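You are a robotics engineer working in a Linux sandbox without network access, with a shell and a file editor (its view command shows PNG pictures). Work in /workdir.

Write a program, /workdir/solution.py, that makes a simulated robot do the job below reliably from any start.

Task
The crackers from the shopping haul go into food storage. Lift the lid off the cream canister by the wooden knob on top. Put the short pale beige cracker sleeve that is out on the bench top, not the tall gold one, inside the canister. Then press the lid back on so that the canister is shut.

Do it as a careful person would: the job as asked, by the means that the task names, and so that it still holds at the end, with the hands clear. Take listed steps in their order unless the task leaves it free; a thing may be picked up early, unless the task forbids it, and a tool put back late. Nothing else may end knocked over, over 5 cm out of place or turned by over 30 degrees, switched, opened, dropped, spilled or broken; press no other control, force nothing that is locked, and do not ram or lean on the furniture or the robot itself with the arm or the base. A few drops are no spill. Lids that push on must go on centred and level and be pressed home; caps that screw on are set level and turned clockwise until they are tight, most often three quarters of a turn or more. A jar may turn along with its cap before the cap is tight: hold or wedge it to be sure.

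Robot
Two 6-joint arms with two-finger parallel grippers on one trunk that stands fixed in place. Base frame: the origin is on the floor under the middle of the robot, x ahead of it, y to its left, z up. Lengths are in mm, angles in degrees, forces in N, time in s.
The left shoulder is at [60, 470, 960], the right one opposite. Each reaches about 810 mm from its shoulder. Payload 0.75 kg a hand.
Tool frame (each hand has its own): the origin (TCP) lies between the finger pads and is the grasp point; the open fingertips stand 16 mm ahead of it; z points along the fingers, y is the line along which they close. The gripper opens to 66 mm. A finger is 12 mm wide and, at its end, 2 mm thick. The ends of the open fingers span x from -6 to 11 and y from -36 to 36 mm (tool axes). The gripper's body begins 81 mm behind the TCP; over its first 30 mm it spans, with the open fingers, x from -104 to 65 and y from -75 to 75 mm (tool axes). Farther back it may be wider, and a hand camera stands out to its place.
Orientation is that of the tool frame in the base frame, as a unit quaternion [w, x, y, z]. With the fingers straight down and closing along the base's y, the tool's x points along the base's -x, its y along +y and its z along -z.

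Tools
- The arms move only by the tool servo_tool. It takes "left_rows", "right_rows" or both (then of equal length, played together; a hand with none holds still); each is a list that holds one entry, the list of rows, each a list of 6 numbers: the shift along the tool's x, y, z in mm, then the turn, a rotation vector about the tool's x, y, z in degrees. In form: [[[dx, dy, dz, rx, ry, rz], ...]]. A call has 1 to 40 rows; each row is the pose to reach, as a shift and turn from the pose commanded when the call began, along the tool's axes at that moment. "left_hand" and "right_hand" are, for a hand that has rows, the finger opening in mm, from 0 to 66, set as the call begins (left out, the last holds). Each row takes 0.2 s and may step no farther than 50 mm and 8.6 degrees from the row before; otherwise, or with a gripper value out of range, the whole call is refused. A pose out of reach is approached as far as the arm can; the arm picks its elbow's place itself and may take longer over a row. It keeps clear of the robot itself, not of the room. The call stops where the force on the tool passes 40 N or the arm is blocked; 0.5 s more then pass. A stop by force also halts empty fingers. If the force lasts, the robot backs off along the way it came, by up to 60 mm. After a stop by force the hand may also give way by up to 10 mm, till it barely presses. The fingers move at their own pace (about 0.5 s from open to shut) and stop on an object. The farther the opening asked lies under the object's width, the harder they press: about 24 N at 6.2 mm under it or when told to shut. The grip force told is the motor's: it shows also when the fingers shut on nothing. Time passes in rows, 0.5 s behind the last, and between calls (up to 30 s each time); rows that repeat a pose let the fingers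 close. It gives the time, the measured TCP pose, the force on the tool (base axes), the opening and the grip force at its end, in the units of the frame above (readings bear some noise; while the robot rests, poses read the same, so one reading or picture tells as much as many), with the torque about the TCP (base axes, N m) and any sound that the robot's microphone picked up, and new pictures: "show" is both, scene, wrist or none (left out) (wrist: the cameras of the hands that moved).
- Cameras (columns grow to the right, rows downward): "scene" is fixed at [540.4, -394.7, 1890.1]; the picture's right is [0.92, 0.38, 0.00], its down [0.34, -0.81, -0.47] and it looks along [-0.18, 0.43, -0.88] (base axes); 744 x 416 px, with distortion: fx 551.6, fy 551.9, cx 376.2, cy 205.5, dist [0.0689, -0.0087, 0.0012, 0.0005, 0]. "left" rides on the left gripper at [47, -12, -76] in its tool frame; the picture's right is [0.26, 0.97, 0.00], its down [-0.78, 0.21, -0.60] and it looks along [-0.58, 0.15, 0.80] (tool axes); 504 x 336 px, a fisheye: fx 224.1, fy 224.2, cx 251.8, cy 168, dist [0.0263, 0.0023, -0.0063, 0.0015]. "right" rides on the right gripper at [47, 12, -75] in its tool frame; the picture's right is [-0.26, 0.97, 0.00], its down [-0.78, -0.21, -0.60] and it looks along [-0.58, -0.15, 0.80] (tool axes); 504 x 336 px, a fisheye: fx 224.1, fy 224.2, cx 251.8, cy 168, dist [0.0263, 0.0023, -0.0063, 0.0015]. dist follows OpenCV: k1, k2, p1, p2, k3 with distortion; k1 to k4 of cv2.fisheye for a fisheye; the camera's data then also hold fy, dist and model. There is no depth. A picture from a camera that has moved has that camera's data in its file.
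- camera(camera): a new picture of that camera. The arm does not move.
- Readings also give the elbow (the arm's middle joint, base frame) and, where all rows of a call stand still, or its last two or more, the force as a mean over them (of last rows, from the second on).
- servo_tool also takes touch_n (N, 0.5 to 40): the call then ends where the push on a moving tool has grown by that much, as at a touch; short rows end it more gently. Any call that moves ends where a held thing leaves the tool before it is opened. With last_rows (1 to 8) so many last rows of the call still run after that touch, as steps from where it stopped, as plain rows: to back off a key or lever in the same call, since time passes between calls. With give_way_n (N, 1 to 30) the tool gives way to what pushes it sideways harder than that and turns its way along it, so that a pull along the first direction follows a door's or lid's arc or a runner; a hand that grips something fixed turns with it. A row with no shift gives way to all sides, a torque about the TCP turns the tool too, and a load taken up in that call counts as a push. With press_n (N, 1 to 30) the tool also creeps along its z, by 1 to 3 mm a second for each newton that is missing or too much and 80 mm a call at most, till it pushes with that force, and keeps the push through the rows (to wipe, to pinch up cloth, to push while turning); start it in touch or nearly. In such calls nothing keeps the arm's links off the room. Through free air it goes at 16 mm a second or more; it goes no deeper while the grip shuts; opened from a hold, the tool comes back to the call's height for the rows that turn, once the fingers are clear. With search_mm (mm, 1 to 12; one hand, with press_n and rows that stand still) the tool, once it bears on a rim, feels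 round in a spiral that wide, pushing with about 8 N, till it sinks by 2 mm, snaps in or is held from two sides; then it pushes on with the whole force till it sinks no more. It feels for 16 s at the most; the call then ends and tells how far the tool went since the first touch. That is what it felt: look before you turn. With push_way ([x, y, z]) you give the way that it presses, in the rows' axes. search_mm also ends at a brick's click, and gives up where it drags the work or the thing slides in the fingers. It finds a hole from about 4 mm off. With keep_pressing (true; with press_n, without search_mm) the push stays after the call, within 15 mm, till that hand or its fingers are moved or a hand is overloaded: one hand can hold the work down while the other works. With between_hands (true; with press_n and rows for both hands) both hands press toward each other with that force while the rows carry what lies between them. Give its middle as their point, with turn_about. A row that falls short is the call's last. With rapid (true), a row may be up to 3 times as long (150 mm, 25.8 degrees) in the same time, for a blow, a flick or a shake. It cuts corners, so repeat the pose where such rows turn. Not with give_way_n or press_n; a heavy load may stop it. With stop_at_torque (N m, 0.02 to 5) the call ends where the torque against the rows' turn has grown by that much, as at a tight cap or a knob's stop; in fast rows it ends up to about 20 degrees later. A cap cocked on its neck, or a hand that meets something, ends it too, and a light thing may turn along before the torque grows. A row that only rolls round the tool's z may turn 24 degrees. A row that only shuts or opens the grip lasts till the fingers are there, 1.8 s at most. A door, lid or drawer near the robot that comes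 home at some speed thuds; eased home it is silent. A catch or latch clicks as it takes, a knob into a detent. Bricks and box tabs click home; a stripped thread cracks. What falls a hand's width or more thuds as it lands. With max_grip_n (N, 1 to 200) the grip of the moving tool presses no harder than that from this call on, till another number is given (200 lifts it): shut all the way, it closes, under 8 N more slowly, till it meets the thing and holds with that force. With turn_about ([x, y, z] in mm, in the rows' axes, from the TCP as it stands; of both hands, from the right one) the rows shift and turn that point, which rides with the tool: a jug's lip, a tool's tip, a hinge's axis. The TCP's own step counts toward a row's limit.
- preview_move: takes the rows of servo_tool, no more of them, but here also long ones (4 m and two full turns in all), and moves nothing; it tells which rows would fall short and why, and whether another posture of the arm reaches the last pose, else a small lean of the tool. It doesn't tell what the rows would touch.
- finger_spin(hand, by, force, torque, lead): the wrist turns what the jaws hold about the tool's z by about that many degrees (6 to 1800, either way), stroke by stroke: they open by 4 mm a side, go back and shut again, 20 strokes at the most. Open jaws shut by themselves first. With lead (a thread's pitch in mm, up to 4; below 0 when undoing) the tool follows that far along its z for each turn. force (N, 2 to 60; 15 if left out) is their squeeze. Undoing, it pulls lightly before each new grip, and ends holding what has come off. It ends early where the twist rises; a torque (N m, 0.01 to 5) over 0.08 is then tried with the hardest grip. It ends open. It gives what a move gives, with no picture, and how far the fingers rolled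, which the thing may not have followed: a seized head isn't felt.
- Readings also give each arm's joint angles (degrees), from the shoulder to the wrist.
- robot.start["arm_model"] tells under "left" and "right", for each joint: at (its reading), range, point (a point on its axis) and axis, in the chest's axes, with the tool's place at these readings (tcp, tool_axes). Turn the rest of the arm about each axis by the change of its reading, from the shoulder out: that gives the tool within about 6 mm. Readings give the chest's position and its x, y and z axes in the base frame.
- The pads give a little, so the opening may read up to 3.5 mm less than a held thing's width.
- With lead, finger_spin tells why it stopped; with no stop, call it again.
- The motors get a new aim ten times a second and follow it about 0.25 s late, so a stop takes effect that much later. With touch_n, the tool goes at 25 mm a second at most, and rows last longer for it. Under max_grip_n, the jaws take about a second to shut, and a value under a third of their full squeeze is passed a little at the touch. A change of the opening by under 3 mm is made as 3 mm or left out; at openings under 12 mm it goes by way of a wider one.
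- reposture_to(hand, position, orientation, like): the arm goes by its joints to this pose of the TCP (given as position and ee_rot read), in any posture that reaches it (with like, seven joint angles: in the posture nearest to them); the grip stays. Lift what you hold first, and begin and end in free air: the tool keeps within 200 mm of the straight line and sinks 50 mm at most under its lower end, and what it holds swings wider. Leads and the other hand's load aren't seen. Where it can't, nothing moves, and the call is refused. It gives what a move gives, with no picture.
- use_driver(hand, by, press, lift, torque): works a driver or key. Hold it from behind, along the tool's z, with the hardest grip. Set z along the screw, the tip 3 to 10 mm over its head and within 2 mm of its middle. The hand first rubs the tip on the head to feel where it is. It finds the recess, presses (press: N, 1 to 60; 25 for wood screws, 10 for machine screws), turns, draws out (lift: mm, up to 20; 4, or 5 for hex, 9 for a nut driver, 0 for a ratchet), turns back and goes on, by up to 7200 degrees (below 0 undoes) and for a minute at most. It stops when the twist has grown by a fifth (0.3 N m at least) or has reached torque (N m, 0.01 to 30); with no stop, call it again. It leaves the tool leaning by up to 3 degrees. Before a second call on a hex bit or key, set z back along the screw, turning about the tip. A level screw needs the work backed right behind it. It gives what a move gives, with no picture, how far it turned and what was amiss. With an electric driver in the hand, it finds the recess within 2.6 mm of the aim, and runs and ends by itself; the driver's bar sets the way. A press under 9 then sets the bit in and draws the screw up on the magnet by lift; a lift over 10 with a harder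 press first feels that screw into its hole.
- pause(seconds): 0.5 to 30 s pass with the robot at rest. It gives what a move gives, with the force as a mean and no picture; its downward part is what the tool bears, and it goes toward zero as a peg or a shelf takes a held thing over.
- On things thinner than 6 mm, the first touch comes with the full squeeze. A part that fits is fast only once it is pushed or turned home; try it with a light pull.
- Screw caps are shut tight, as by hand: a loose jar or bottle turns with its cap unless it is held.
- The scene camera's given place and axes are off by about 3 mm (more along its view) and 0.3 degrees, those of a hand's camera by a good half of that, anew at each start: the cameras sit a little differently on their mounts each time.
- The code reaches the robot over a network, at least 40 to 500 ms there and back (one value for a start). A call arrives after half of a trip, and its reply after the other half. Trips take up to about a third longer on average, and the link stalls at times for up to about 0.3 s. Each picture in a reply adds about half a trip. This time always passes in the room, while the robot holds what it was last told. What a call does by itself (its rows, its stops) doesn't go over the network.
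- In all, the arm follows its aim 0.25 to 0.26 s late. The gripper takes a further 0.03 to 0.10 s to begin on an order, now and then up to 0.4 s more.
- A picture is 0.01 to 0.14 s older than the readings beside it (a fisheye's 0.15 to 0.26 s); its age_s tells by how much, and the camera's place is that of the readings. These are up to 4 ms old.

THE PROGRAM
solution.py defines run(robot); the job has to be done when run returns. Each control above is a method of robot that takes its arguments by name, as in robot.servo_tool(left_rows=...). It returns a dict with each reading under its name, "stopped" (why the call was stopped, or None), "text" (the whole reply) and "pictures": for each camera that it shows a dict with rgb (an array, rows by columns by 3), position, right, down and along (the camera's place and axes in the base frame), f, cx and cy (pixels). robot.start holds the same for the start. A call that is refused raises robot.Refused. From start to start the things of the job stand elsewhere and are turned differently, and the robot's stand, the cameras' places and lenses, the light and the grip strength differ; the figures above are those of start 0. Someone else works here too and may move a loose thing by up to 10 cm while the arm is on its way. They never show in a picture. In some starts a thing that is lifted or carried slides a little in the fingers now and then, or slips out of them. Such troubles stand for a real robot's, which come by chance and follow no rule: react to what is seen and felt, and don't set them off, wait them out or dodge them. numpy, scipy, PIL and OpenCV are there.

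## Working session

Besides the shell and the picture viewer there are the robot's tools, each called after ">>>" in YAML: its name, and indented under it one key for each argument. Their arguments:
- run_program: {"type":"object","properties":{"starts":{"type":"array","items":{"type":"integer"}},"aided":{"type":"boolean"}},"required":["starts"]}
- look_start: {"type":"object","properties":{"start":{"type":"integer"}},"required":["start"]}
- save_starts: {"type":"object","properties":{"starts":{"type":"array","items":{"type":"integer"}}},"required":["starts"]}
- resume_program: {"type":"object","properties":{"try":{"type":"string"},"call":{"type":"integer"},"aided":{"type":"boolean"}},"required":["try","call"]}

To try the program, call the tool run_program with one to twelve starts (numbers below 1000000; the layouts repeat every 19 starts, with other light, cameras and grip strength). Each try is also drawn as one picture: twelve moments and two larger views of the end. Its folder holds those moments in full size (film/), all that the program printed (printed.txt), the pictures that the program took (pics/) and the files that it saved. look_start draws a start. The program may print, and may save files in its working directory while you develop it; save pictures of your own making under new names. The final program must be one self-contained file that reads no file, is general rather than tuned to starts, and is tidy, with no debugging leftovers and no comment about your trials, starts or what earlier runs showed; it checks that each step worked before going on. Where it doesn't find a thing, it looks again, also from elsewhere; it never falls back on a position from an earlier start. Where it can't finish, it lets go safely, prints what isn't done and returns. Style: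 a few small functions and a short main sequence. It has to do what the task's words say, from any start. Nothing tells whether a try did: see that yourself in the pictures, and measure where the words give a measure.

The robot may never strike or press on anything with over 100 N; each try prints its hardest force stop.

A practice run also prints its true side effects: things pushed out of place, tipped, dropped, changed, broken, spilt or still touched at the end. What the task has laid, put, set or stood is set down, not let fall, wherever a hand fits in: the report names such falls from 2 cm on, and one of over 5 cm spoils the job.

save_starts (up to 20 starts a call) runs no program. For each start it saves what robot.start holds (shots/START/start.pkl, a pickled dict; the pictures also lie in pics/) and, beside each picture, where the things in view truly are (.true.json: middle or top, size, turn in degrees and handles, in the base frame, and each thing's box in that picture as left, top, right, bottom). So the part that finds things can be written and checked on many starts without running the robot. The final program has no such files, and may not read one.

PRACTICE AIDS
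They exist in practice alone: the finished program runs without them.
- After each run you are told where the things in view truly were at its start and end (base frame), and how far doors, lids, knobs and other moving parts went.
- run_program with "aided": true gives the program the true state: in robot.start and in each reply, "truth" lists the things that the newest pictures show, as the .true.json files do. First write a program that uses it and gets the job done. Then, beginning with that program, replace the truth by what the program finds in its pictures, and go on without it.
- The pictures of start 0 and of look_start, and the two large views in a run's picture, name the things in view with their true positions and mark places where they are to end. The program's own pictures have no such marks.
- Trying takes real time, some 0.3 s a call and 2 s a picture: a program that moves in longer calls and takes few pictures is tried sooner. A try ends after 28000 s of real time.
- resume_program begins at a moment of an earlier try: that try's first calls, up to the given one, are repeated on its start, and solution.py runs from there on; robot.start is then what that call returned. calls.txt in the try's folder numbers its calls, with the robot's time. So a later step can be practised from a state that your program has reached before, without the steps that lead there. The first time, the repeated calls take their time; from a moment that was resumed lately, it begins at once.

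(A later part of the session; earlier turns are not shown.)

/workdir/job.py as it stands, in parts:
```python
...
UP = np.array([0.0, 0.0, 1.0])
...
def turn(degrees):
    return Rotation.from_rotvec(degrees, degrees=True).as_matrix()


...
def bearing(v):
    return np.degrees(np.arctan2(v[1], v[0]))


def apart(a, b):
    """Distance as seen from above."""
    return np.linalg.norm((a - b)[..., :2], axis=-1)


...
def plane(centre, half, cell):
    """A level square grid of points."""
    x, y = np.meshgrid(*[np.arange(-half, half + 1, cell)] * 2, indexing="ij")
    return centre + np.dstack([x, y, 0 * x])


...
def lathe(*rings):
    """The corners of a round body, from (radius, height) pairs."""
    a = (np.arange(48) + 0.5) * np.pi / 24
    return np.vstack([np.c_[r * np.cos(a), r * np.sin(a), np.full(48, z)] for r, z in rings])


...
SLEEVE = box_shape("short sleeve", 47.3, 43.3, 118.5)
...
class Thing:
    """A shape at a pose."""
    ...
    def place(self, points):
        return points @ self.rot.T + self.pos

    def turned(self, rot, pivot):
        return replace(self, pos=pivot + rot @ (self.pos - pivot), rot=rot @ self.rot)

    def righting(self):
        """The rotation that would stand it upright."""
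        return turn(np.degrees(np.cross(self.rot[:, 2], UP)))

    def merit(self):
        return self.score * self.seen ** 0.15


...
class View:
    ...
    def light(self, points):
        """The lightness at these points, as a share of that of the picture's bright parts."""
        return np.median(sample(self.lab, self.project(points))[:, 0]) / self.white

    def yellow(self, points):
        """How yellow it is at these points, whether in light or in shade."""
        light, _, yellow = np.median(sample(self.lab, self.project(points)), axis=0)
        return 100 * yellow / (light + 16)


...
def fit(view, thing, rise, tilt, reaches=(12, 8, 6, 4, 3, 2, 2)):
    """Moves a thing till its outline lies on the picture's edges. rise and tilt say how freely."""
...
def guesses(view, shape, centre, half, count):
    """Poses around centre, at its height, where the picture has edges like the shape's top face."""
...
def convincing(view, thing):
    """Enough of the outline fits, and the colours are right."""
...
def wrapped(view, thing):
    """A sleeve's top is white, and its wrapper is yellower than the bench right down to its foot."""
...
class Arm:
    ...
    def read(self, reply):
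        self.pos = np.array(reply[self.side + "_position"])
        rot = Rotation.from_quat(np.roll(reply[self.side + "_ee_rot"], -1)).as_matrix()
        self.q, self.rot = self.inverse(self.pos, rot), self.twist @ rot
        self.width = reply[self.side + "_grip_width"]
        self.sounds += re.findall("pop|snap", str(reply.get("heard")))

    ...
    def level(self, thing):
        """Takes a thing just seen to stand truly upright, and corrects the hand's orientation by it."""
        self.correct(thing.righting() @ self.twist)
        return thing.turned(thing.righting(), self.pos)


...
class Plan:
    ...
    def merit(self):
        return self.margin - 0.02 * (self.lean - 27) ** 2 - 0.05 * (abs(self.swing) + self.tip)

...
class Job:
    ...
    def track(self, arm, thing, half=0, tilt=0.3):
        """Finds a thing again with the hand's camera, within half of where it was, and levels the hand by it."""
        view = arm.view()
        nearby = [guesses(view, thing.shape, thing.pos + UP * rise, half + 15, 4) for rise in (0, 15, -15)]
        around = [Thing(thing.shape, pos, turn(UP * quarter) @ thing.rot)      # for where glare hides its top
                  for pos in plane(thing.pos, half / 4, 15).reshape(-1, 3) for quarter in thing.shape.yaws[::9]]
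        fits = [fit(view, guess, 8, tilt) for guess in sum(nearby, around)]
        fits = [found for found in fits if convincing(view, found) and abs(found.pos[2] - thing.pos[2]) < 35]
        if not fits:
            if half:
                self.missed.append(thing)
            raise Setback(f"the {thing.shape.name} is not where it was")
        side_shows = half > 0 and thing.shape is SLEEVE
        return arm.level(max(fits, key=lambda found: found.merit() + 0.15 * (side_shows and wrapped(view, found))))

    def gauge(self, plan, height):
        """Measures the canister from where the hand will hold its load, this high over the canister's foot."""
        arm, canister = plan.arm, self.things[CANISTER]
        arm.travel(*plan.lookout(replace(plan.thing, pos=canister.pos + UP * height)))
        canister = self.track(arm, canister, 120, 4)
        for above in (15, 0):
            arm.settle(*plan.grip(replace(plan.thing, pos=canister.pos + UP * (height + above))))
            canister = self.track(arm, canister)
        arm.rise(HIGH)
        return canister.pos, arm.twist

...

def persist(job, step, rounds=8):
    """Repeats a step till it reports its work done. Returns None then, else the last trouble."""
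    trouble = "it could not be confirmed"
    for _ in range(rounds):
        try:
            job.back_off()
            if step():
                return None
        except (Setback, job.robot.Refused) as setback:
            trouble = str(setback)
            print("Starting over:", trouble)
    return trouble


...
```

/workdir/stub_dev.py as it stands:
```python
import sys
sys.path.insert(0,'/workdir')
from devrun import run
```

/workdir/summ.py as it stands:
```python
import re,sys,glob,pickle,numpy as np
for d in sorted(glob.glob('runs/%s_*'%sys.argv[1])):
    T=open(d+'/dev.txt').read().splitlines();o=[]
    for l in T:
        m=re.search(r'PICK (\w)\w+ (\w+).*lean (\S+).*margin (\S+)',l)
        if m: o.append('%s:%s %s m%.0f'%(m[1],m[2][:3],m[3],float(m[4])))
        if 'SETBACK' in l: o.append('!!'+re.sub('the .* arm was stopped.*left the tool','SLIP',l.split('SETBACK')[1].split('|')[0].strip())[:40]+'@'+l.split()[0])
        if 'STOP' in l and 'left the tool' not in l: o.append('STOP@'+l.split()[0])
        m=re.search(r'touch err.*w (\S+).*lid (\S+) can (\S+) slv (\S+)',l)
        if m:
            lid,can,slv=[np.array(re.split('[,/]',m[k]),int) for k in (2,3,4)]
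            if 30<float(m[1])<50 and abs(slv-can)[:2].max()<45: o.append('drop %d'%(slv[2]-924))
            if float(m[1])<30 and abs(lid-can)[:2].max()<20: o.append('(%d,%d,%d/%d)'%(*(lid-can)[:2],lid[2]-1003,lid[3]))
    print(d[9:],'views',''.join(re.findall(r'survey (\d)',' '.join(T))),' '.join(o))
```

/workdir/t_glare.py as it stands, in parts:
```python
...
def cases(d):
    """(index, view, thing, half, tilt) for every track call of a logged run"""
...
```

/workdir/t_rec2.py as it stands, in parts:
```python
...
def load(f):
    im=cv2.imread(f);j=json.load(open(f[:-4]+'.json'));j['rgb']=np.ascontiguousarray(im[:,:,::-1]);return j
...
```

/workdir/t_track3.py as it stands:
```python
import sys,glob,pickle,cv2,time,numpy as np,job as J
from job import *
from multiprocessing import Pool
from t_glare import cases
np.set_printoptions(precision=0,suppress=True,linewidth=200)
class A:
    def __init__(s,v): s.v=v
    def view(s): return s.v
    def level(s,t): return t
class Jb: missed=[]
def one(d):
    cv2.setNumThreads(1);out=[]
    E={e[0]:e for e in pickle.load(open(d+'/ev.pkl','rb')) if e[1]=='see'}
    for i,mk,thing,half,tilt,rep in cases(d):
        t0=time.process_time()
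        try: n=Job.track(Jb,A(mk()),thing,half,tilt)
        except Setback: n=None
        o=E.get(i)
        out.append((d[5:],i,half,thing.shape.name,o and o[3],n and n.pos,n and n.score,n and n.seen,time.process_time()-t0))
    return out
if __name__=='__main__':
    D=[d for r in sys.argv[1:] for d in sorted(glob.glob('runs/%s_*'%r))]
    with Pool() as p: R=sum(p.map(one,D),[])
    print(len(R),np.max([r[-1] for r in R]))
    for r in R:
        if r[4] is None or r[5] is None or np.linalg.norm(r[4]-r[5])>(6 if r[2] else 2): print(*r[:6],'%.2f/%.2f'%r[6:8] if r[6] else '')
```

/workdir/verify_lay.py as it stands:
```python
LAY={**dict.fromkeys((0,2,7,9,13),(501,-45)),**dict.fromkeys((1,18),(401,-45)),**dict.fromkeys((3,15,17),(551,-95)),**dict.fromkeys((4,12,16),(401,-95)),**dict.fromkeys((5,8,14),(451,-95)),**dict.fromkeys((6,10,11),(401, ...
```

View /workdir/view/a.png

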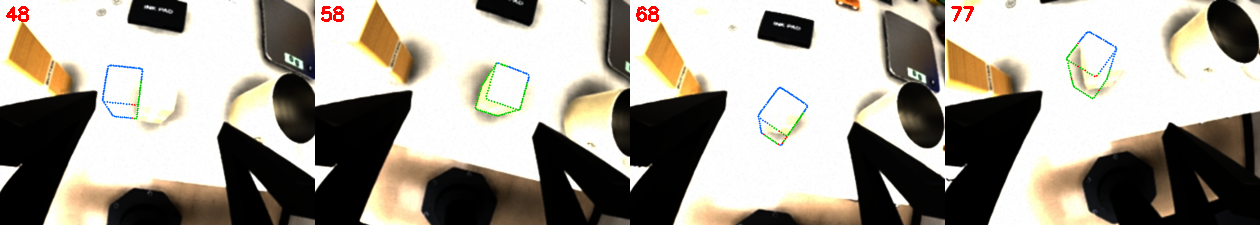

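```bash
cd /workdir && cat > t_rank.py <<'E'
import sys,glob,pickle,re,cv2,numpy as np,os
from job import *
from multiprocessing import Pool
from t_glare import cases
def one(d):
    cv2.setNumThreads(1);out=[];T={}
    for l in open(d+'/dev.txt'):
        m=re.match(r' *(\d+) .*slv (-?\d+),(-?\d+)',l)
        if m: T[int(m[1])]=np.array([int(m[2]),int(m[3]),860.])
    for i,mk,thing,half,tilt,rep in cases(d):
        if thing.shape is not SLEEVE or not half or i not in T: continue
        view=mk()
        nearby=[guesses(view,thing.shape,thing.pos+UP*r,half+15,4) for r in (0,15,-15)]
        around=[Thing(thing.shape,pos,turn(UP*q)@thing.rot) for pos in plane(thing.pos,half/4,15).reshape(-1,3) for q in thing.shape.yaws[::9]]
        F=[f for f in (fit(view,g,8,tilt) for g in sum(nearby,around)) if convincing(view,f) and abs(f.pos[2]-thing.pos[2])<35]
        rows=[]
        for f in F:
            top,ar=f.place(f.shape.top*[.6,.6,1]),f.place(lathe((70,0)))
            g=f.turned(f.righting(),view.eye)
            good=min(apart(g.pos,T[i]),apart(f.pos,T[i]))<17 and (d[-3:] not in('117','359') or abs((bearing(f.rot[:,0])+45)%90-45)<8)
            rows.append((good,f.score,f.seen,wrapped(view,f),view.yellow(top)-view.yellow(ar),apart(f.pos,thing.pos),view.light(top)-view.light(ar)))
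        out.append((d[5:],i,np.array(rows,float)))
    return out
if __name__=='__main__':
    if not os.path.exists('rank.pkl'):
        D=[d for r in ('025','029','040','041') for d in sorted(glob.glob('runs/%s_*'%r))]
        with Pool() as p: pickle.dump(sum(p.map(one,D),[]),open('rank.pkl','wb'))
    R=[r for r in pickle.load(open('rank.pkl','rb')) if len(r[2]) and r[2][:,0].any()];print(len(R))
    rules={'plain':lambda g,s,v,w,y,d,l:s*v**.15,'wrapped':lambda g,s,v,w,y,d,l:s*v**.15+.15*w,
     'v.3':lambda g,s,v,w,y,d,l:s*v**.3,
     'whitetop':lambda g,s,v,w,y,d,l:s*v**.15-.02*np.maximum(y-3,0),
     'whitetop v.3':lambda g,s,v,w,y,d,l:s*v**.3-.02*np.maximum(y-3,0),
     'near':lambda g,s,v,w,y,d,l:s*v**.15-d/600,
     'near v.25':lambda g,s,v,w,y,d,l:s*v**.25-d/600,
     'whitetop near':lambda g,s,v,w,y,d,l:s*v**.15-.02*np.maximum(y-3,0)-d/800,
     'whitetop near v.25':lambda g,s,v,w,y,d,l:s*v**.25-.02*np.maximum(y-3,0)-d/800}
    for k,f in rules.items():
        M=[(f(*r.T)[r[:,0]>0].max()-np.max(f(*r.T)[r[:,0]==0],initial=0),d[-3:]+':%d'%i) for d,i,r in R]
        print('%-19s'%k,' '.join('%s %.2f'%(n,m) for m,n in sorted(M)[:8]))
E
python t_rank.py
```

```text
88
plain               t75:84 -0.26 278:85 -0.18 117:113 -0.11 117:86 -0.05 359:68 -0.04 102:89 0.00 t88:84 0.00 117:95 0.00
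wrapped             t75:84 -0.26 278:85 -0.18 117:113 -0.18 359:68 -0.07 117:86 -0.05 359:48 -0.02 359:77 -0.01 102:89 0.00
v.3                 t75:84 -0.25 278:85 -0.18 117:113 -0.09 117:86 -0.05 359:77 -0.03 359:68 -0.03 117:95 -0.03 117:131 -0.02
whitetop            117:113 -0.31 t75:84 -0.26 278:85 -0.18 117:86 -0.05 359:68 -0.04 102:89 0.00 t88:84 0.00 117:95 0.00
whitetop v.3        t75:84 -0.25 117:113 -0.25 278:85 -0.18 359:68 -0.03 117:95 -0.03 117:131 -0.02 102:89 0.00 t88:84 0.00
near                t75:84 -0.25 278:85 -0.18 117:113 -0.10 117:86 -0.02 t88:84 0.00 102:89 0.00 117:131 0.01 359:68 0.02
near v.25           t75:84 -0.25 278:85 -0.18 117:113 -0.07 117:131 -0.01 t88:84 0.00 102:89 0.00 117:86 0.01 359:77 0.02
whitetop near       117:113 -0.29 t75:84 -0.25 278:85 -0.18 117:86 -0.03 t88:84 0.00 102:89 0.00 359:68 0.00 359:64 0.04
whitetop near v.25  117:113 -0.26 t75:84 -0.25 278:85 -0.18 t88:84 0.00 102:89 0.00 359:68 0.01 117:86 0.02 359:64 0.03
```

```bash
cd /workdir && python - <<'E'
import pickle,numpy as np
np.set_printoptions(precision=2,suppress=True)
R=pickle.load(open('rank.pkl','rb'))
for d,i,r in R:
    if (d[-3:],i) in (('t75',84),('278',85),('117',86)):
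        m=r[:,1]*r[:,2]**.15-r[:,5]/500;print(d,i,r[m.argmax()],r[np.where(r[:,0]>0,m,-1).argmax()])
s=open('job.py').read()
a=s[s.index("        side_shows = half > 0"):s.index("    def gauge(")]
s=s.replace(a,"        return arm.level(max(fits, key=lambda found: found.merit() - apart(found.pos, thing.pos) / 500))\n\n")
open('job.py','w').write(s)
E
grep -h -E "^ *(84|87|88|89) +see" runs/025_start75/dev.txt | cut -c1-170; grep -h -E "^ *(85|88|89) +see" runs/041_start278/dev.txt | cut -c1-170;  grep -h -E "^ *(86|89|90) +see" runs/041_start117/dev.txt | cut -c1-170
python t_track3.py 025 029 040 041; python t_false.py job | cut -c1-300
```

```text
025_start75 84 [ 0.    0.96  0.82  1.   -2.13 22.82  0.  ] [ 1.    0.7   0.8   1.   -2.83 18.83  0.22]
041_start117 86 [ 0.    0.91  0.27  1.   -0.01 25.31  0.  ] [ 1.    0.77  0.54  1.   -0.06  8.85  0.  ]
041_start278 85 [ 0.    0.99  1.    1.   -2.46 40.2   0.18] [ 1.    0.81  1.    1.   -2.4  39.91  0.18]
 84    see short sleeve [339.2  66.8 844.3] r[ 2.7 -5.  11.6] 0.96/0.82 tcp [ 295.6  154.5 1129.3] q2 98  | lid 399,-227,882/0 can 401,-46,927/0 slv 323,58,920/0
 88    see short sleeve [317.4  51.6 853.5] r[-0.   0.   9.8] 0.97/0.84 tcp [316.   49.4 963.4] q2 93  | lid 399,-227,882/0 can 401,-46,927/0 slv 323,58,920/0
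 85    see short sleeve [321.3 -47.5 842.7] r[-4.2  2.5  0.4] 0.99/1.00 tcp [ 215.8   -9.1 1132. ] q2 53  | lid 398,-282,882/0 can 401,-95,927/0 slv 321,-9,920/0
 89    see short sleeve [326.3 -23.7 851.5] r[-0.   0.   2.2] 1.00/0.88 tcp [334.  -26.3 964.3] q2 60  | lid 398,-282,882/0 can 401,-95,927/0 slv 321,-9,920/0
 86    see short sleeve [471.3  30.6 862. ] r[   3.3    0.9 -176.7] 0.91/0.27 tcp [ 359.3   11.5 1126.4] q2 48  | lid 552,-274,882/0 can 550,-96,927/0 slv 470,4,920/0
 90    see short sleeve [463.   11.5 859.6] r[-0.   0.1  2.1] 0.81/0.58 tcp [ 464.8   12.3 1011.3] q2 56  | lid 552,-274,882/0 can 550,-96,927/0 slv 470,4,920/0
857 0.6615038740000045
025_start83 13 120 lid [504. -41. 958.] [502. -51. 976.] 0.87/0.81
040_start117 95 120 short sleeve [418.  14. 872.] [469.  14. 856.] 0.87/0.48
040_start117 113 120 short sleeve [445.  16. 836.] [414.  39. 867.] 0.89/0.54
040_start117 131 120 short sleeve [417.  18. 870.] [468.  17. 859.] 0.92/0.49
040_start117 150 120 short sleeve [435. -40. 862.] [435.  37. 851.] 0.94/0.53
040_start117 168 120 short sleeve [541. -76. 847.] [431. -60. 870.] 0.76/0.72
040_start117 187 120 short sleeve [337. -82. 847.] [488. -90. 868.] 0.74/0.67
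040_start117 206 120 short sleeve [441. -54. 848.] [340. -95. 861.] 0.70/0.56
040_start359 54 120 short sleeve [585. -29. 875.] [530.  96. 855.] 0.97/0.47
040_start359 64 120 short sleeve [536. 100. 875.] [609.  26. 861.] 0.85/0.30
040_start359 75 120 short sleeve [521. 103. 883.] [527.  98. 867.] 0.93/0.52
041_start249 61 0 short sleeve None [480. 151. 867.] 0.99/0.96
041_start249 73 0 short sleeve None [480. 151. 867.] 0.99/1.00
041_start249 88 0 short sleeve None [480. 151. 866.] 0.99/1.00
041_start249 102 0 short sleeve None [480. 151. 866.] 1.00/1.00
041_start249 115 0 short sleeve None [480. 151. 866.] 0.98/1.00
041_start249 128 0 short sleeve None [480. 151. 866.] 0.99/1.00
041_start249 142 0 short sleeve None [480. 151. 866.] 1.00/1.00
041_start249 156 0 short sleeve None [480. 151. 866.] 1.00/1.00
041_start340 13 120 lid None [548. -96. 976.] 0.97/1.00
041_start340 34 120 lid None [549. -95. 975.] 0.99/1.00
041_start340 55 120 lid None [549. -95. 975.] 0.99/1.00
041_start340 80 0 lid None [553. -98. 976.] 1.00/0.86
041_start340 91 120 lid None [549. -95. 975.] 0.98/1.00
041_start340 112 120 lid None [548. -96. 975.] 0.98/1.00
041_start340 133 120 lid None [548. -95. 976.] 0.99/1.00
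041_start340 154 120 lid None [549. -96. 975.] 0.98/1.00
041_start359 48 120 short sleeve [530. 142. 859.] [528.  96. 863.] 0.85/0.60
041_start359 68 120 short sleeve [513.  94. 861.] [529.  96. 858.] 0.88/0.26
041_start359 77 120 short sleeve [521. 108. 864.] [540.  94. 847.] 0.86/0.51
lid found 186 of 191
short sleeve found 183 of 191
tall sleeve found 142 of 191
false [(220, '000_scene', ['lid@19,-83:0.63'])]
false sleeves 38
[('011_scene', ['li', 'sh']), ('/013_left', ['sh', 'ta']), ('016_right', []), ('/019_left', ['li', 'sh', 'ta']), ('026_right', ['sh']), ('032_scene', ['li', 'sh']), ('/034_left', ['li', 'sh', 'ta']), ('037_right', []), ('/040_left', ['li', 'sh', 'ta']), ('045_right', []), ('/051_left', ['li', 'sh', 
```

```bash
cd /workdir && cp job.py job_v9.py && cp stub_dev.py solution.py
```

```text
(no output)
```

>>> run_program:
  starts: [117,359,249,340,9,350,227,214,201,275,209,329]
  aided: true

```text
start 117: the program ran to its end; ended at 918 s after 299 calls; force stops 0; side effects: none; picture: runs/042_start117/film.png
truly, at the start (base frame, mm): canister middle [551.0, -95.0, 927.0], turned -90.0 degrees; chicken cracker sleeve middle [531.0, 105.0, 920.0], turned -90.0 degrees; lid middle [551.0, -95.0, 1003.0], turned -90.0 degrees; butter cracker sleeve middle [541.0, 275.0, 959.0], turned -90.0 degrees
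truly, at the end (base frame, mm): canister middle [552.0, -94.0, 927.0], turned -90.0 degrees; butter cracker sleeve middle [541.0, 275.0, 959.0], turned -90.0 degrees; lid middle [552.0, -94.0, 1003.0], turned -94.0 degrees
truly, parts that move: clip turns from 0 (shut) to 100 (open) degrees: 0 at the start, 0 to 0 on the way, 0 at the end; ink pad lid turns from 0 (shut) to 180 (open) degrees: -0 at the start, -0 to -0 on the way, -0 at the end; print key slides from 0 (shut) to 3 (open) mm: -0 at the start, -0 to -0 on the way, -0 at the end; bench scale tare button slides from 0 (shut) to 2 (open) mm: -0 at the start, -0 to -0 on the way, -0 at the end; right bench cupboard door turns from 0 (shut) to 108 (open) degrees: 0 at the start, 0 to 0 on the way, 0 at the end; cash key slides from 0 (shut) to 3 (open) mm: -0 at the start, -0 to -0 on the way, -0 at the end; total key slides from 0 (shut) to 3 (open) mm: -0 at the start, -0 to -0 on the way, -0 at the end; no sale key slides from 0 (shut) to 3 (open) mm: -0 at the start, -0 to -0 on the way, -0 at the end
Starting over: the right arm was stopped in row 7 (right hand): the held thing left the tool; the commanded pose is now the measured one
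Starting over: the lid was not found
Starting over: there is no way to bring the lid to the canister
Starting over: the lid has moved

start 359: the program ran to its end; ended at 689 s after 277 calls; force stops 0; side effects: none; picture: runs/042_start359/film.png
truly, at the start (base frame, mm): canister middle [551.0, -95.0, 927.0], turned -90.0 degrees; chicken cracker sleeve middle [531.0, 105.0, 920.0], turned -90.0 degrees; lid middle [551.0, -95.0, 1003.0], turned -90.0 degrees; butter cracker sleeve middle [541.0, 275.0, 959.0], turned -90.0 degrees
truly, at the end (base frame, mm): canister middle [550.0, -94.0, 927.0], turned -90.0 degrees; butter cracker sleeve middle [541.0, 275.0, 959.0], turned -90.0 degrees; lid middle [550.0, -94.0, 1003.0], turned -93.0 degrees
truly, parts that move: bench scale tare button slides from 0 (shut) to 2 (open) mm: -0 at the start, -0 to -0 on the way, -0 at the end; clip turns from 0 (shut) to 100 (open) degrees: 0 at the start, 0 to 0 on the way, 0 at the end; ink pad lid turns from 0 (shut) to 180 (open) degrees: -0 at the start, -0 to -0 on the way, -0 at the end; right bench cupboard door turns from 0 (shut) to 108 (open) degrees: 0 at the start, 0 to 0 on the way, 0 at the end; cash key slides from 0 (shut) to 3 (open) mm: -0 at the start, -0 to -0 on the way, -0 at the end; total key slides from 0 (shut) to 3 (open) mm: -0 at the start, -0 to -0 on the way, -0 at the end; no sale key slides from 0 (shut) to 3 (open) mm: -0 at the start, -0 to -0 on the way, -0 at the end; clear key slides from 0 (shut) to 3 (open) mm: -0 at the start, -0 to -0 on the way, -0 at the end
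Starting over: the lid did not snap home
Starting over: the right arm was stopped in row 6 (right hand): the held thing left the tool; the commanded pose is now the measured one

start 249: the program ran to its end; ended at 425 s after 163 calls; force stops 0; side effects: none; picture: runs/042_start249/film.png
truly, at the start (base frame, mm): canister middle [501.0, -45.0, 927.0], turned -90.0 degrees; chicken cracker sleeve middle [481.0, 155.0, 920.0], turned -90.0 degrees; butter cracker sleeve middle [491.0, 325.0, 959.0], turned -90.0 degrees; lid middle [501.0, -45.0, 1003.0], turned -90.0 degrees
truly, at the end (base frame, mm): canister middle [497.0, -43.0, 927.0], turned -91.0 degrees; butter cracker sleeve middle [491.0, 325.0, 959.0], turned -90.0 degrees; lid middle [497.0, -43.0, 1003.0], turned -94.0 degrees
truly, parts that move: clip turns from 0 (shut) to 100 (open) degrees: 0 at the start, 0 to 0 on the way, 0 at the end; bench scale tare button slides from 0 (shut) to 2 (open) mm: -0 at the start, -0 to -0 on the way, -0 at the end; ink pad lid turns from 0 (shut) to 180 (open) degrees: -0 at the start, -0 to -0 on the way, -0 at the end; right bench cupboard door turns from 0 (shut) to 108 (open) degrees: 0 at the start, 0 to 0 on the way, 0 at the end; cash key slides from 0 (shut) to 3 (open) mm: -0 at the start, -0 to -0 on the way, -0 at the end; total key slides from 0 (shut) to 3 (open) mm: -0 at the start, -0 to -0 on the way, -0 at the end; no sale key slides from 0 (shut) to 3 (open) mm: -0 at the start, -0 to -0 on the way, -0 at the end; clear key slides from 0 (shut) to 3 (open) mm: -0 at the start, -0 to -0 on the way, -0 at the end

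start 340: the program ran to its end; ended at 419 s after 173 calls; force stops 0; side effects: none; picture: runs/042_start340/film.png
truly, at the start (base frame, mm): canister middle [551.0, -95.0, 927.0], turned -90.0 degrees; chicken cracker sleeve middle [531.0, 105.0, 920.0], turned -90.0 degrees; lid middle [551.0, -95.0, 1003.0], turned -90.0 degrees; butter cracker sleeve middle [541.0, 275.0, 959.0], turned -90.0 degrees
truly, at the end (base frame, mm): canister middle [552.0, -93.0, 927.0], turned -92.0 degrees; butter cracker sleeve middle [541.0, 275.0, 959.0], turned -90.0 degrees; lid middle [552.0, -93.0, 1003.0], turned -101.0 degrees
truly, parts that move: bench scale tare button slides from 0 (shut) to 2 (open) mm: -0 at the start, -0 to -0 on the way, -0 at the end; clip turns from 0 (shut) to 100 (open) degrees: 0 at the start, 0 to 0 on the way, 0 at the end; ink pad lid turns from 0 (shut) to 180 (open) degrees: -0 at the start, -0 to -0 on the way, -0 at the end; right bench cupboard door turns from 0 (shut) to 108 (open) degrees: 0 at the start, 0 to 0 on the way, 0 at the end; cash key slides from 0 (shut) to 3 (open) mm: -0 at the start, -0 to -0 on the way, -0 at the end; total key slides from 0 (shut) to 3 (open) mm: -0 at the start, -0 to -0 on the way, -0 at the end; no sale key slides from 0 (shut) to 3 (open) mm: -0 at the start, -0 to -0 on the way, -0 at the end; clear key slides from 0 (shut) to 3 (open) mm: -0 at the start, -0 to -0 on the way, -0 at the end

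start 9: the program ran to its end; ended at 414 s after 164 calls; force stops 0; side effects: none; picture: runs/042_start9/film.png
truly, at the start (base frame, mm): canister middle [501.0, -45.0, 927.0], turned -90.0 degrees; chicken cracker sleeve middle [481.0, 155.0, 920.0], turned -90.0 degrees; lid middle [501.0, -45.0, 1003.0], turned -90.0 degrees; butter cracker sleeve middle [491.0, 325.0, 959.0], turned -90.0 degrees
truly, at the end (base frame, mm): canister middle [502.0, -44.0, 927.0], turned -90.0 degrees; butter cracker sleeve middle [491.0, 325.0, 959.0], turned -90.0 degrees; lid middle [502.0, -44.0, 1003.0], turned -90.0 degrees
truly, parts that move: clip turns from 0 (shut) to 100 (open) degrees: 0 at the start, 0 to 0 on the way, 0 at the end; bench scale tare button slides from 0 (shut) to 2 (open) mm: -0 at the start, -0 to -0 on the way, -0 at the end; ink pad lid turns from 0 (shut) to 180 (open) degrees: -0 at the start, -0 to -0 on the way, -0 at the end; print key slides from 0 (shut) to 3 (open) mm: -0 at the start, -0 to -0 on the way, -0 at the end; right bench cupboard door turns from 0 (shut) to 108 (open) degrees: 0 at the start, 0 to 0 on the way, 0 at the end; cash key slides from 0 (shut) to 3 (open) mm: -0 at the start, -0 to -0 on the way, -0 at the end; total key slides from 0 (shut) to 3 (open) mm: -0 at the start, -0 to -0 on the way, -0 at the end; no sale key slides from 0 (shut) to 3 (open) mm: -0 at the start, -0 to -0 on the way, -0 at the end

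start 350: the program ran to its end; ended at 408 s after 168 calls; force stops 0; side effects: none; picture: runs/042_start350/film.png
truly, at the start (base frame, mm): canister middle [451.0, -95.0, 927.0], turned -90.0 degrees; chicken cracker sleeve middle [431.0, 105.0, 920.0], turned -90.0 degrees; lid middle [451.0, -95.0, 1003.0], turned -90.0 degrees; butter cracker sleeve middle [441.0, 275.0, 959.0], turned -90.0 degrees; flap middle [628.0, 707.0, 1072.0], turned to -0.0 degrees (shut 0.0, open 170.0)
truly, at the end (base frame, mm): canister middle [451.0, -96.0, 927.0], turned -90.0 degrees; butter cracker sleeve middle [441.0, 275.0, 959.0], turned -90.0 degrees; lid middle [451.0, -96.0, 1003.0], turned -90.0 degrees
truly, parts that move: flap turns from 0 (shut) to 170 (open) degrees: -0 at the start, -0 to -0 on the way, -0 at the end; bench scale tare button slides from 0 (shut) to 2 (open) mm: -0 at the start, -0 to -0 on the way, -0 at the end; clip turns from 0 (shut) to 100 (open) degrees: 0 at the start, 0 to 0 on the way, 0 at the end; ink pad lid turns from 0 (shut) to 180 (open) degrees: -0 at the start, -0 to -0 on the way, -0 at the end; print key slides from 0 (shut) to 3 (open) mm: -0 at the start, -0 to -0 on the way, -0 at the end; right bench cupboard door turns from 0 (shut) to 108 (open) degrees: 0 at the start, 0 to 0 on the way, 0 at the end; cash key slides from 0 (shut) to 3 (open) mm: -0 at the start, -0 to -0 on the way, -0 at the end; total key slides from 0 (shut) to 3 (open) mm: -0 at the start, -0 to -0 on the way, -0 at the end

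start 227: the program ran to its end; ended at 485 s after 173 calls; force stops 0; side effects: none; picture: runs/042_start227/film.png
truly, at the start (base frame, mm): canister middle [401.0, -45.0, 927.0], turned -90.0 degrees; chicken cracker sleeve middle [381.0, 155.0, 920.0], turned -90.0 degrees; lid middle [401.0, -45.0, 1003.0], turned -90.0 degrees; butter cracker sleeve middle [391.0, 325.0, 959.0], turned -90.0 degrees; large food tub lid middle [620.0, -410.0, 936.0], turned -87.0 degrees; large food tub middle [620.0, -410.0, 899.0], turned -87.0 degrees; clip middle [612.0, -265.0, 928.0], turned to 0.0 degrees (shut 0.0, open 100.0); ink pad lid middle [583.0, 175.0, 876.0], turned to -0.0 degrees (shut 0.0, open 180.0)
truly, at the end (base frame, mm): canister middle [402.0, -42.0, 927.0], turned -90.0 degrees; butter cracker sleeve middle [391.0, 325.0, 959.0], turned -90.0 degrees; lid middle [402.0, -42.0, 1003.0], turned -90.0 degrees; large food tub lid middle [620.0, -410.0, 936.0], turned -87.0 degrees; clip middle [612.0, -265.0, 928.0], turned to 0.0 degrees (shut 0.0, open 100.0); coin middle [570.0, 290.0, 861.0], turned 60.0 degrees
truly, parts that move: clip turns from 0 (shut) to 100 (open) degrees: 0 at the start, 0 to 0 on the way, 0 at the end; ink pad lid turns from 0 (shut) to 180 (open) degrees: -0 at the start, -0 to -0 on the way, -0 at the end; bench scale tare button slides from 0 (shut) to 2 (open) mm: -0 at the start, -0 to -0 on the way, -0 at the end; print key slides from 0 (shut) to 3 (open) mm: -0 at the start, -0 to -0 on the way, -0 at the end; cash key slides from 0 (shut) to 3 (open) mm: -0 at the start, -0 to -0 on the way, -0 at the end; total key slides from 0 (shut) to 3 (open) mm: -0 at the start, -0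 to -0 on the way, -0 at the end; no sale key slides from 0 (shut) to 3 (open) mm: -0 at the start, -0 to -0 on the way, -0 at the end

start 214: the program ran to its end; ended at 410 s after 163 calls; force stops 0; side effects: none; picture: runs/042_start214/film.png
truly, at the start (base frame, mm): canister middle [451.0, -95.0, 927.0], turned -90.0 degrees; chicken cracker sleeve middle [431.0, 105.0, 920.0], turned -90.0 degrees; lid middle [451.0, -95.0, 1003.0], turned -90.0 degrees; butter cracker sleeve middle [441.0, 275.0, 959.0], turned -90.0 degrees; flap middle [628.0, 707.0, 1072.0], turned to -0.0 degrees (shut 0.0, open 170.0); bench scale tare button middle [614.0, -255.0, 879.0], slid to -0.0 (shut 0.0, open 2.0)
truly, at the end (base frame, mm): canister middle [453.0, -93.0, 927.0], turned -90.0 degrees; butter cracker sleeve middle [441.0, 275.0, 959.0], turned -90.0 degrees; lid middle [453.0, -93.0, 1003.0], turned -90.0 degrees
truly, parts that move: flap turns from 0 (shut) to 170 (open) degrees: -0 at the start, -0 to -0 on the way, -0 at the end; bench scale tare button slides from 0 (shut) to 2 (open) mm: -0 at the start, -0 to -0 on the way, -0 at the end; clip turns from 0 (shut) to 100 (open) degrees: 0 at the start, 0 to 0 on the way, 0 at the end; ink pad lid turns from 0 (shut) to 180 (open) degrees: -0 at the start, -0 to -0 on the way, -0 at the end; print key slides from 0 (shut) to 3 (open) mm: -0 at the start, -0 to -0 on the way, -0 at the end; right bench cupboard door turns from 0 (shut) to 108 (open) degrees: 0 at the start, 0 to 0 on the way, 0 at the end; cash key slides from 0 (shut) to 3 (open) mm: -0 at the start, -0 to -0 on the way, -0 at the end; total key slides from 0 (shut) to 3 (open) mm: -0 at the start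, -0 to -0 on the way, -0 at the end

start 201: the program ran to its end; ended at 419 s after 165 calls; force stops 0; side effects: none; picture: runs/042_start201/film.png
truly, at the start (base frame, mm): canister middle [401.0, -145.0, 927.0], turned -90.0 degrees; chicken cracker sleeve middle [381.0, 55.0, 920.0], turned -90.0 degrees; lid middle [401.0, -145.0, 1003.0], turned -90.0 degrees; butter cracker sleeve middle [391.0, 225.0, 959.0], turned -90.0 degrees; flap middle [578.0, 657.0, 1072.0], turned to -0.0 degrees (shut 0.0, open 170.0); butter cracker box middle [578.0, 657.0, 966.0], turned 84.0 degrees; flap middle [668.0, 627.0, 1050.0], turned to -0.0 degrees (shut 0.0, open 170.0); cash drawer middle [417.0, 420.0, 749.0], slid to 0.0 (shut 0.0, open 270.0); bench scale tare button middle [564.0, -305.0, 879.0], slid to -0.0 (shut 0.0, open 2.0)
truly, at the end (base frame, mm): canister middle [399.0, -144.0, 927.0], turned -90.0 degrees; butter cracker sleeve middle [391.0, 225.0, 959.0], turned -90.0 degrees; lid middle [399.0, -144.0, 1003.0], turned -91.0 degrees; flap middle [578.0, 657.0, 1072.0], turned to -0.0 degrees (shut 0.0, open 170.0); clip middle [612.0, -365.0, 928.0], turned to 0.0 degrees (shut 0.0, open 100.0); bench scale tare button middle [564.0, -305.0, 879.0], slid to -0.0 (shut 0.0, open 2.0); large food tub lid middle [620.0, -510.0, 936.0], turned -87.0 degrees
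truly, parts that move: flap turns from 0 (shut) to 170 (open) degrees: -0 at the start, -0 to -0 on the way, -0 at the end; flap turns from 0 (shut) to 170 (open) degrees: -0 at the start, -0 to -0 on the way, -0 at the end; cash drawer slides from 0 (shut) to 270 (open) mm: 0 at the start, 0 to 0 on the way, 0 at the end; bench scale tare button slides from 0 (shut) to 2 (open) mm: -0 at the start, -0 to -0 on the way, -0 at the end; flap turns from 0 (shut) to 170 (open) degrees: -0 at the start, -0 to -0 on the way, -0 at the end; clip turns from 0 (shut) to 100 (open) degrees: 0 at the start, 0 to 0 on the way, 0 at the end; ink pad lid turns from 0 (shut) to 180 (open) degrees: -0 at the start, -0 to -0 on the way, -0 at the end; right bench cupboard door turns from 0 (shut) to 108 (open) degrees: 0 at the start, 0 to 0 on the way, 0 at the end

start 275: the program ran to its end; ended at 435 s after 168 calls; force stops 0; side effects: none; picture: runs/042_start275/film.png
truly, at the start (base frame, mm): canister middle [501.0, -45.0, 927.0], turned -90.0 degrees; chicken cracker sleeve middle [481.0, 155.0, 920.0], turned -90.0 degrees; lid middle [501.0, -45.0, 1003.0], turned -90.0 degrees; butter cracker sleeve middle [491.0, 325.0, 959.0], turned -90.0 degrees
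truly, at the end (base frame, mm): canister middle [503.0, -42.0, 927.0], turned -90.0 degrees; butter cracker sleeve middle [491.0, 325.0, 959.0], turned -90.0 degrees; lid middle [503.0, -42.0, 1003.0], turned -91.0 degrees
truly, parts that move: clip turns from 0 (shut) to 100 (open) degrees: 0 at the start, 0 to 0 on the way, 0 at the end; bench scale tare button slides from 0 (shut) to 2 (open) mm: -0 at the start, -0 to -0 on the way, -0 at the end; ink pad lid turns from 0 (shut) to 180 (open) degrees: -0 at the start, -0 to -0 on the way, -0 at the end; print key slides from 0 (shut) to 3 (open) mm: -0 at the start, -0 to -0 on the way, -0 at the end; right bench cupboard door turns from 0 (shut) to 108 (open) degrees: 0 at the start, 0 to 0 on the way, 0 at the end; cash key slides from 0 (shut) to 3 (open) mm: -0 at the start, -0 to -0 on the way, -0 at the end; total key slides from 0 (shut) to 3 (open) mm: -0 at the start, -0 to -0 on the way, -0 at the end; no sale key slides from 0 (shut) to 3 (open) mm: -0 at the start, -0 to -0 on the way, -0 at the end

start 209: the program ran to its end; ended at 687 s after 261 calls; force stops 0; side effects: none; picture: runs/042_start209/film.png
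truly, at the start (base frame, mm): canister middle [501.0, -45.0, 927.0], turned -90.0 degrees; chicken cracker sleeve middle [481.0, 155.0, 920.0], turned -90.0 degrees; lid middle [501.0, -45.0, 1003.0], turned -90.0 degrees; butter cracker sleeve middle [491.0, 325.0, 959.0], turned -90.0 degrees
truly, at the end (base frame, mm): canister middle [500.0, -42.0, 927.0], turned -88.0 degrees; butter cracker sleeve middle [491.0, 325.0, 959.0], turned -90.0 degrees; lid middle [500.0, -42.0, 1003.0], turned -95.0 degrees
truly, parts that move: bench scale tare button slides from 0 (shut) to 2 (open) mm: -0 at the start, -0 to -0 on the way, -0 at the end; clip turns from 0 (shut) to 100 (open) degrees: 0 at the start, 0 to 0 on the way, 0 at the end; ink pad lid turns from 0 (shut) to 180 (open) degrees: -0 at the start, -0 to -0 on the way, -0 at the end; print key slides from 0 (shut) to 3 (open) mm: -0 at the start, -0 to -0 on the way, -0 at the end; right bench cupboard door turns from 0 (shut) to 108 (open) degrees: 0 at the start, 0 to 0 on the way, 0 at the end; cash key slides from 0 (shut) to 3 (open) mm: -0 at the start, -0 to -0 on the way, -0 at the end; total key slides from 0 (shut) to 3 (open) mm: -0 at the start, -0 to -0 on the way, -0 at the end; no sale key slides from 0 (shut) to 3 (open) mm: -0 at the start, -0 to -0 on the way, -0 at the end
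Starting over: the short sleeve has moved
Starting over: the lid did not snap home

start 329: the program ran to its end; ended at 461 s after 167 calls; force stops 0; side effects: none; picture: runs/042_start329/film.png
truly, at the start (base frame, mm): canister middle [401.0, -145.0, 927.0], turned -90.0 degrees; chicken cracker sleeve middle [381.0, 55.0, 920.0], turned -90.0 degrees; lid middle [401.0, -145.0, 1003.0], turned -90.0 degrees; butter cracker sleeve middle [391.0, 225.0, 959.0], turned -90.0 degrees; flap middle [578.0, 656.0, 1072.0], turned to -0.0 degrees (shut 0.0, open 170.0); butter cracker box middle [578.0, 656.0, 966.0], turned 84.0 degrees; flap middle [668.0, 627.0, 1050.0], turned to -0.0 degrees (shut 0.0, open 170.0); bench scale tare button middle [564.0, -305.0, 879.0], slid to -0.0 (shut 0.0, open 2.0); cash drawer middle [417.0, 420.0, 749.0], slid to 0.0 (shut 0.0, open 270.0); clip middle [612.0, -365.0, 928.0], turned to 0.0 degrees (shut 0.0, open 100.0)
truly, at the end (base frame, mm): canister middle [404.0, -145.0, 927.0], turned -90.0 degrees; butter cracker sleeve middle [391.0, 225.0, 959.0], turned -90.0 degrees; lid middle [404.0, -145.0, 1003.0], turned -92.0 degrees; clip middle [612.0, -365.0, 928.0], turned to 0.0 degrees (shut 0.0, open 100.0); flap middle [578.0, 656.0, 1072.0], turned to -0.0 degrees (shut 0.0, open 170.0); bench scale tare button middle [564.0, -305.0, 879.0], slid to -0.0 (shut 0.0, open 2.0); large food tub lid middle [620.0, -510.0, 936.0], turned -87.0 degrees
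truly, parts that move: flap turns from 0 (shut) to 170 (open) degrees: -0 at the start, -0 to -0 on the way, -0 at the end; flap turns from 0 (shut) to 170 (open) degrees: -0 at the start, -0 to -0 on the way, -0 at the end; bench scale tare button slides from 0 (shut) to 2 (open) mm: -0 at the start, -0 to -0 on the way, -0 at the end; cash drawer slides from 0 (shut) to 270 (open) mm: 0 at the start, 0 to 0 on the way, 0 at the end; clip turns from 0 (shut) to 100 (open) degrees: 0 at the start, 0 to 0 on the way, 0 at the end; flap turns from 0 (shut) to 170 (open) degrees: -0 at the start, -0 to -0 on the way, -0 at the end; ink pad lid turns from 0 (shut) to 180 (open) degrees: -0 at the start, -0 to -0 on the way, -0 at the end; print key slides from 0 (shut) to 3 (open) mm: -0 at the start, -0 to -0 on the way, -0 at the end
```

```bash
cd /workdir && cp job.py solution.py && python summ.py 042 | grep -E "start(209|359|117)" | sed 's/.*drop/drop/' | cut -c1-420; for s in 209 359; do echo $s; awk '/PICK right lid/{n++} n==2' runs/042_start$s/dev.txt | grep -E "PICK|held|touch|SETBACK" | head -14 | sed 's/ slv.*//; s/  */ /g' | cut -c1-150; done
```

```text
drop 22 r:lid 40+0 m22 !!SLIP; the commanded pose is now the meas@161 !!the lid was not found@188 !!there is no way to bring the lid to the @209 r:lid 40+0 m21 !!the lid has moved@242 r:lid 40+0 m22 (0,0,5/3) (0,1,1/0) (0,0,0/0)
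drop 15 r:lid 40+0 m22 (-2,3,10/5) (0,-1,34/5) (-2,2,13/1) (-1,-2,36/2) (-4,-1,12/2) (-5,-3,37/1) !!the lid did not snap home@198 (0,-5,43/8) r:lid 40+0 m22 (0,0,2/1) (-1,0,0/1)
drop 16 r:lid 40+0 m22 (-1,1,13/1) (0,2,37/1) (2,-2,9/5) (-1,0,39/4) (-2,1,11/4) (-2,0,40/4) !!the lid did not snap home@178 (-1,-1,43/3) r:lid 40+0 m22 !!SLIP; the commanded pose is now the meas@216 r:lid 40+0 m22 (-1,0,7/0) (0,0,1/0) (0,0,0/0)
209
157 PICK right lid az 69 lean 40+0 swing 0 margin 22.0 goal [501.5 -46.8 985.4] | lid 499,-223,882/0 can 501,-45,927/0
167 touch err [-1.1 -0.4 0. ] w 65.9 ['pop'] | lid 496,-223,882/0 can 501,-45,927/0
169 held lid [ 503.6 -228.5 861.3] r[-0.1 -0. 0. ] 1.00/0.43 in hand [-24.9 -1.4 39.5] w 19.8 | lid 497,-223,882/0 can 501,-45,927/0
172 held lid [ 506.1 -234.1 1025. ] r[-1.4 -0.7 -0.1] 1.00/0.47 in hand [-24.5 -1.3 39.4] w 19.4 | lid 503,-231,1043/1 can 501,-45,927/0
174 held lid [ 504.2 -48.3 1027.1] r[-0.2 -0.2 -0.6] 1.00/0.48 in hand [-24.5 -1.4 39.8] w 19.4 | lid 504,-47,1046/1 can 501,-45,927/0
181 touch err [0.1 3.2 5.4] w 19.4 [] | lid 500,-43,1013/5 can 502,-46,928/1
182 held lid [502.7 -47. 994.3] r[-4.7 -1.8 0.1] 1.00/0.48 in hand [-27.1 0. 37. ] w 19.4 | lid 500,-43,1013/5 can 502,-46,928/1
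183 touch err [ 0.7 -0.4 -3.4] w 19.4 [] | lid 501,-47,1037/5 can 501,-46,927/0
184 held lid [ 502.2 -51. 1018.1] r[-5.6 -0.5 -0.6] 1.00/0.48 in hand [-27.3 0.1 37.3] w 19.4 | lid 501,-47,1037/5 can 501,-46,927/0
190 touch err [0.7 3.1 9.9] w 19.4 [] | lid 500,-43,1016/1 can 502,-45,928/0
191 held lid [503.4 -46.6 998.6] r[-1. 0.3 -0.4] 1.00/0.48 in hand [-28.3 0.2 36. ] w 19.4 | lid 500,-43,1016/1 can 502,-45,928/0
192 touch err [ 0.9 -0.1 -0.5] w 19.4 [] | lid 501,-47,1039/2 can 502,-45,927/0
193 held lid [ 502.8 -50.3 1021.6] r[-1.6 1.7 -0.9] 1.00/0.47 in hand [-27.9 0.1 35.8] w 19.4 | lid 501,-47,1039/2 can 502,-45,927/0
196 touch err [1. 1. 9.2] w 19.4 [] | lid 499,-45,1015/2 can 503,-44,928/0
359
133 PICK right lid az 61 lean 40+0 swing 0 margin 22.0 goal [550.5 -98.6 984.1] | lid 544,-280,882/0 can 550,-95,927/0
146 touch err [-0.6 2.2 0.3] w 66.0 ['pop'] | lid 544,-280,882/0 can 550,-95,927/0
148 held lid [ 545.1 -280.1 864.6] r[-0.1 0.1 -0. ] 1.00/0.45 in hand [-23.7 0.3 36.1] w 19.8 | lid 543,-279,882/0 can 550,-95,927/0
151 held lid [ 545.8 -283. 1023.8] r[ 1.9 2.3 -0.2] 0.99/0.50 in hand [-23.9 -1.2 36.5] w 19.8 | lid 546,-282,1042/3 can 550,-95,927/0
153 held lid [ 550.4 -98.9 1024.7] r[-0. 0. -0.4] 0.93/0.45 in hand [-24.1 -1.2 37.4] w 19.8 | lid 549,-95,1044/0 can 550,-95,927/0
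159 touch err [-1.5 1.1 9.3] w 19.8 [] | lid 548,-94,1016/1 can 549,-95,928/0
160 held lid [549.3 -98.2 996.3] r[-1. -0.3 0.2] 1.00/0.49 in hand [-25.1 -1.1 36.7] w 19.8 | lid 548,-94,1016/1 can 549,-95,928/0
161 touch err [0.3 1.4 0.4] w 19.8 [] | lid 549,-93,1040/1 can 549,-95,927/0
162 held lid [ 550.4 -98.1 1020.3] r[-1.4 0.5 -0.4] 0.98/0.49 in hand [-25.2 -1.1 36.7] w 19.8 | lid 549,-93,1040/1 can 549,-95,927/0
166 touch err [ 2.7 -0.8 5. ] w 19.8 [] | lid 551,-96,1012/5 can 549,-94,928/0
167 held lid [550.7 -98.8 992.7] r[ 2.5 4. -1. ] 0.97/0.50 in hand [-25.2 -4.1 35.8] w 19.8 | lid 551,-96,1012/5 can 549,-94,928/0
168 touch err [-0.1 -0.3 1.6] w 19.8 [] | lid 548,-95,1042/4 can 549,-95,927/0
169 held lid [ 548.1 -98.2 1022.6] r[ 2. 4.1 -0.7] 1.00/0.50 in hand [-24.5 -4.4 35.9] w 19.8 | lid 548,-95,1042/4 can 549,-95,927/0
176 touch err [0.9 1.1 5.4] w 19.8 [] | lid 549,-94,1014/4 can 551,-95,929/1
```

```bash
cd /workdir && sed -i 's/def persist(job, step, rounds=8)/def persist(job, step, rounds=12)/' job.py && cp job.py job_v10.py && cp job.py solution.py && diff job_v7.py solution.py | grep '^>' ; awk 'length>120' solution.py | wc -l; python -m pyflakes solution.py 2>&1 | head -3; python -c "import solution"; grep -n -E "truth|open\(|pickle|/workdir" solution.py
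```

```text
>         self.white = np.percentile(self.lab[..., 0], 90)
>     def light(self, points):
>         """The lightness at these points, as a share of that of the picture's bright parts."""
>         return np.median(sample(self.lab, self.project(points))[:, 0]) / self.white
> 
>     def yellow(self, points):
>         """How yellow it is at these points, whether in light or in shade."""
>         light, _, yellow = np.median(sample(self.lab, self.project(points)), axis=0)
>         return 100 * yellow / (light + 16)
>         knob, cap = thing.place(lathe((4, 42))), thing.place(CAP * [0.7, 0.7, 1])
>         return thing.score > 0.6 and view.yellow(knob) > view.yellow(cap) + 14
>         return thing.score > 0.65 and view.light(thing.place(lathe((46, RIM)))) < 0.72
>     return thing.score > 0.7 and top_shows and view.light(top) > 0.56
>     face = lathe((13, 0))[::6] * (1 - np.abs(way)) + way * thing.shape.top.max(0)
>     if abs(view.yellow(top) - view.yellow(around)) > 8:
>         return view.light(top) > view.light(around)
>     return view.yellow(thing.place(face + UP * 30)) > view.yellow(thing.place(face + way * 10)) + 4
>         self.blind[opening] = self.blind.get(opening, True) & (view.lab[..., 0] < 0.45 * view.white)
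>         around = [Thing(thing.shape, pos, turn(UP * quarter) @ thing.rot)      # for where glare hides its top
>                   for pos in plane(thing.pos, half / 4, 15).reshape(-1, 3) for quarter in thing.shape.yaws[::9]]
>         fits = [fit(view, guess, 8, tilt) for guess in sum(nearby, around)]
>         return arm.level(max(fits, key=lambda found: found.merit() - apart(found.pos, thing.pos) / 500))
> def persist(job, step, rounds=12):
0
python3.13: No module named pyflakes
```

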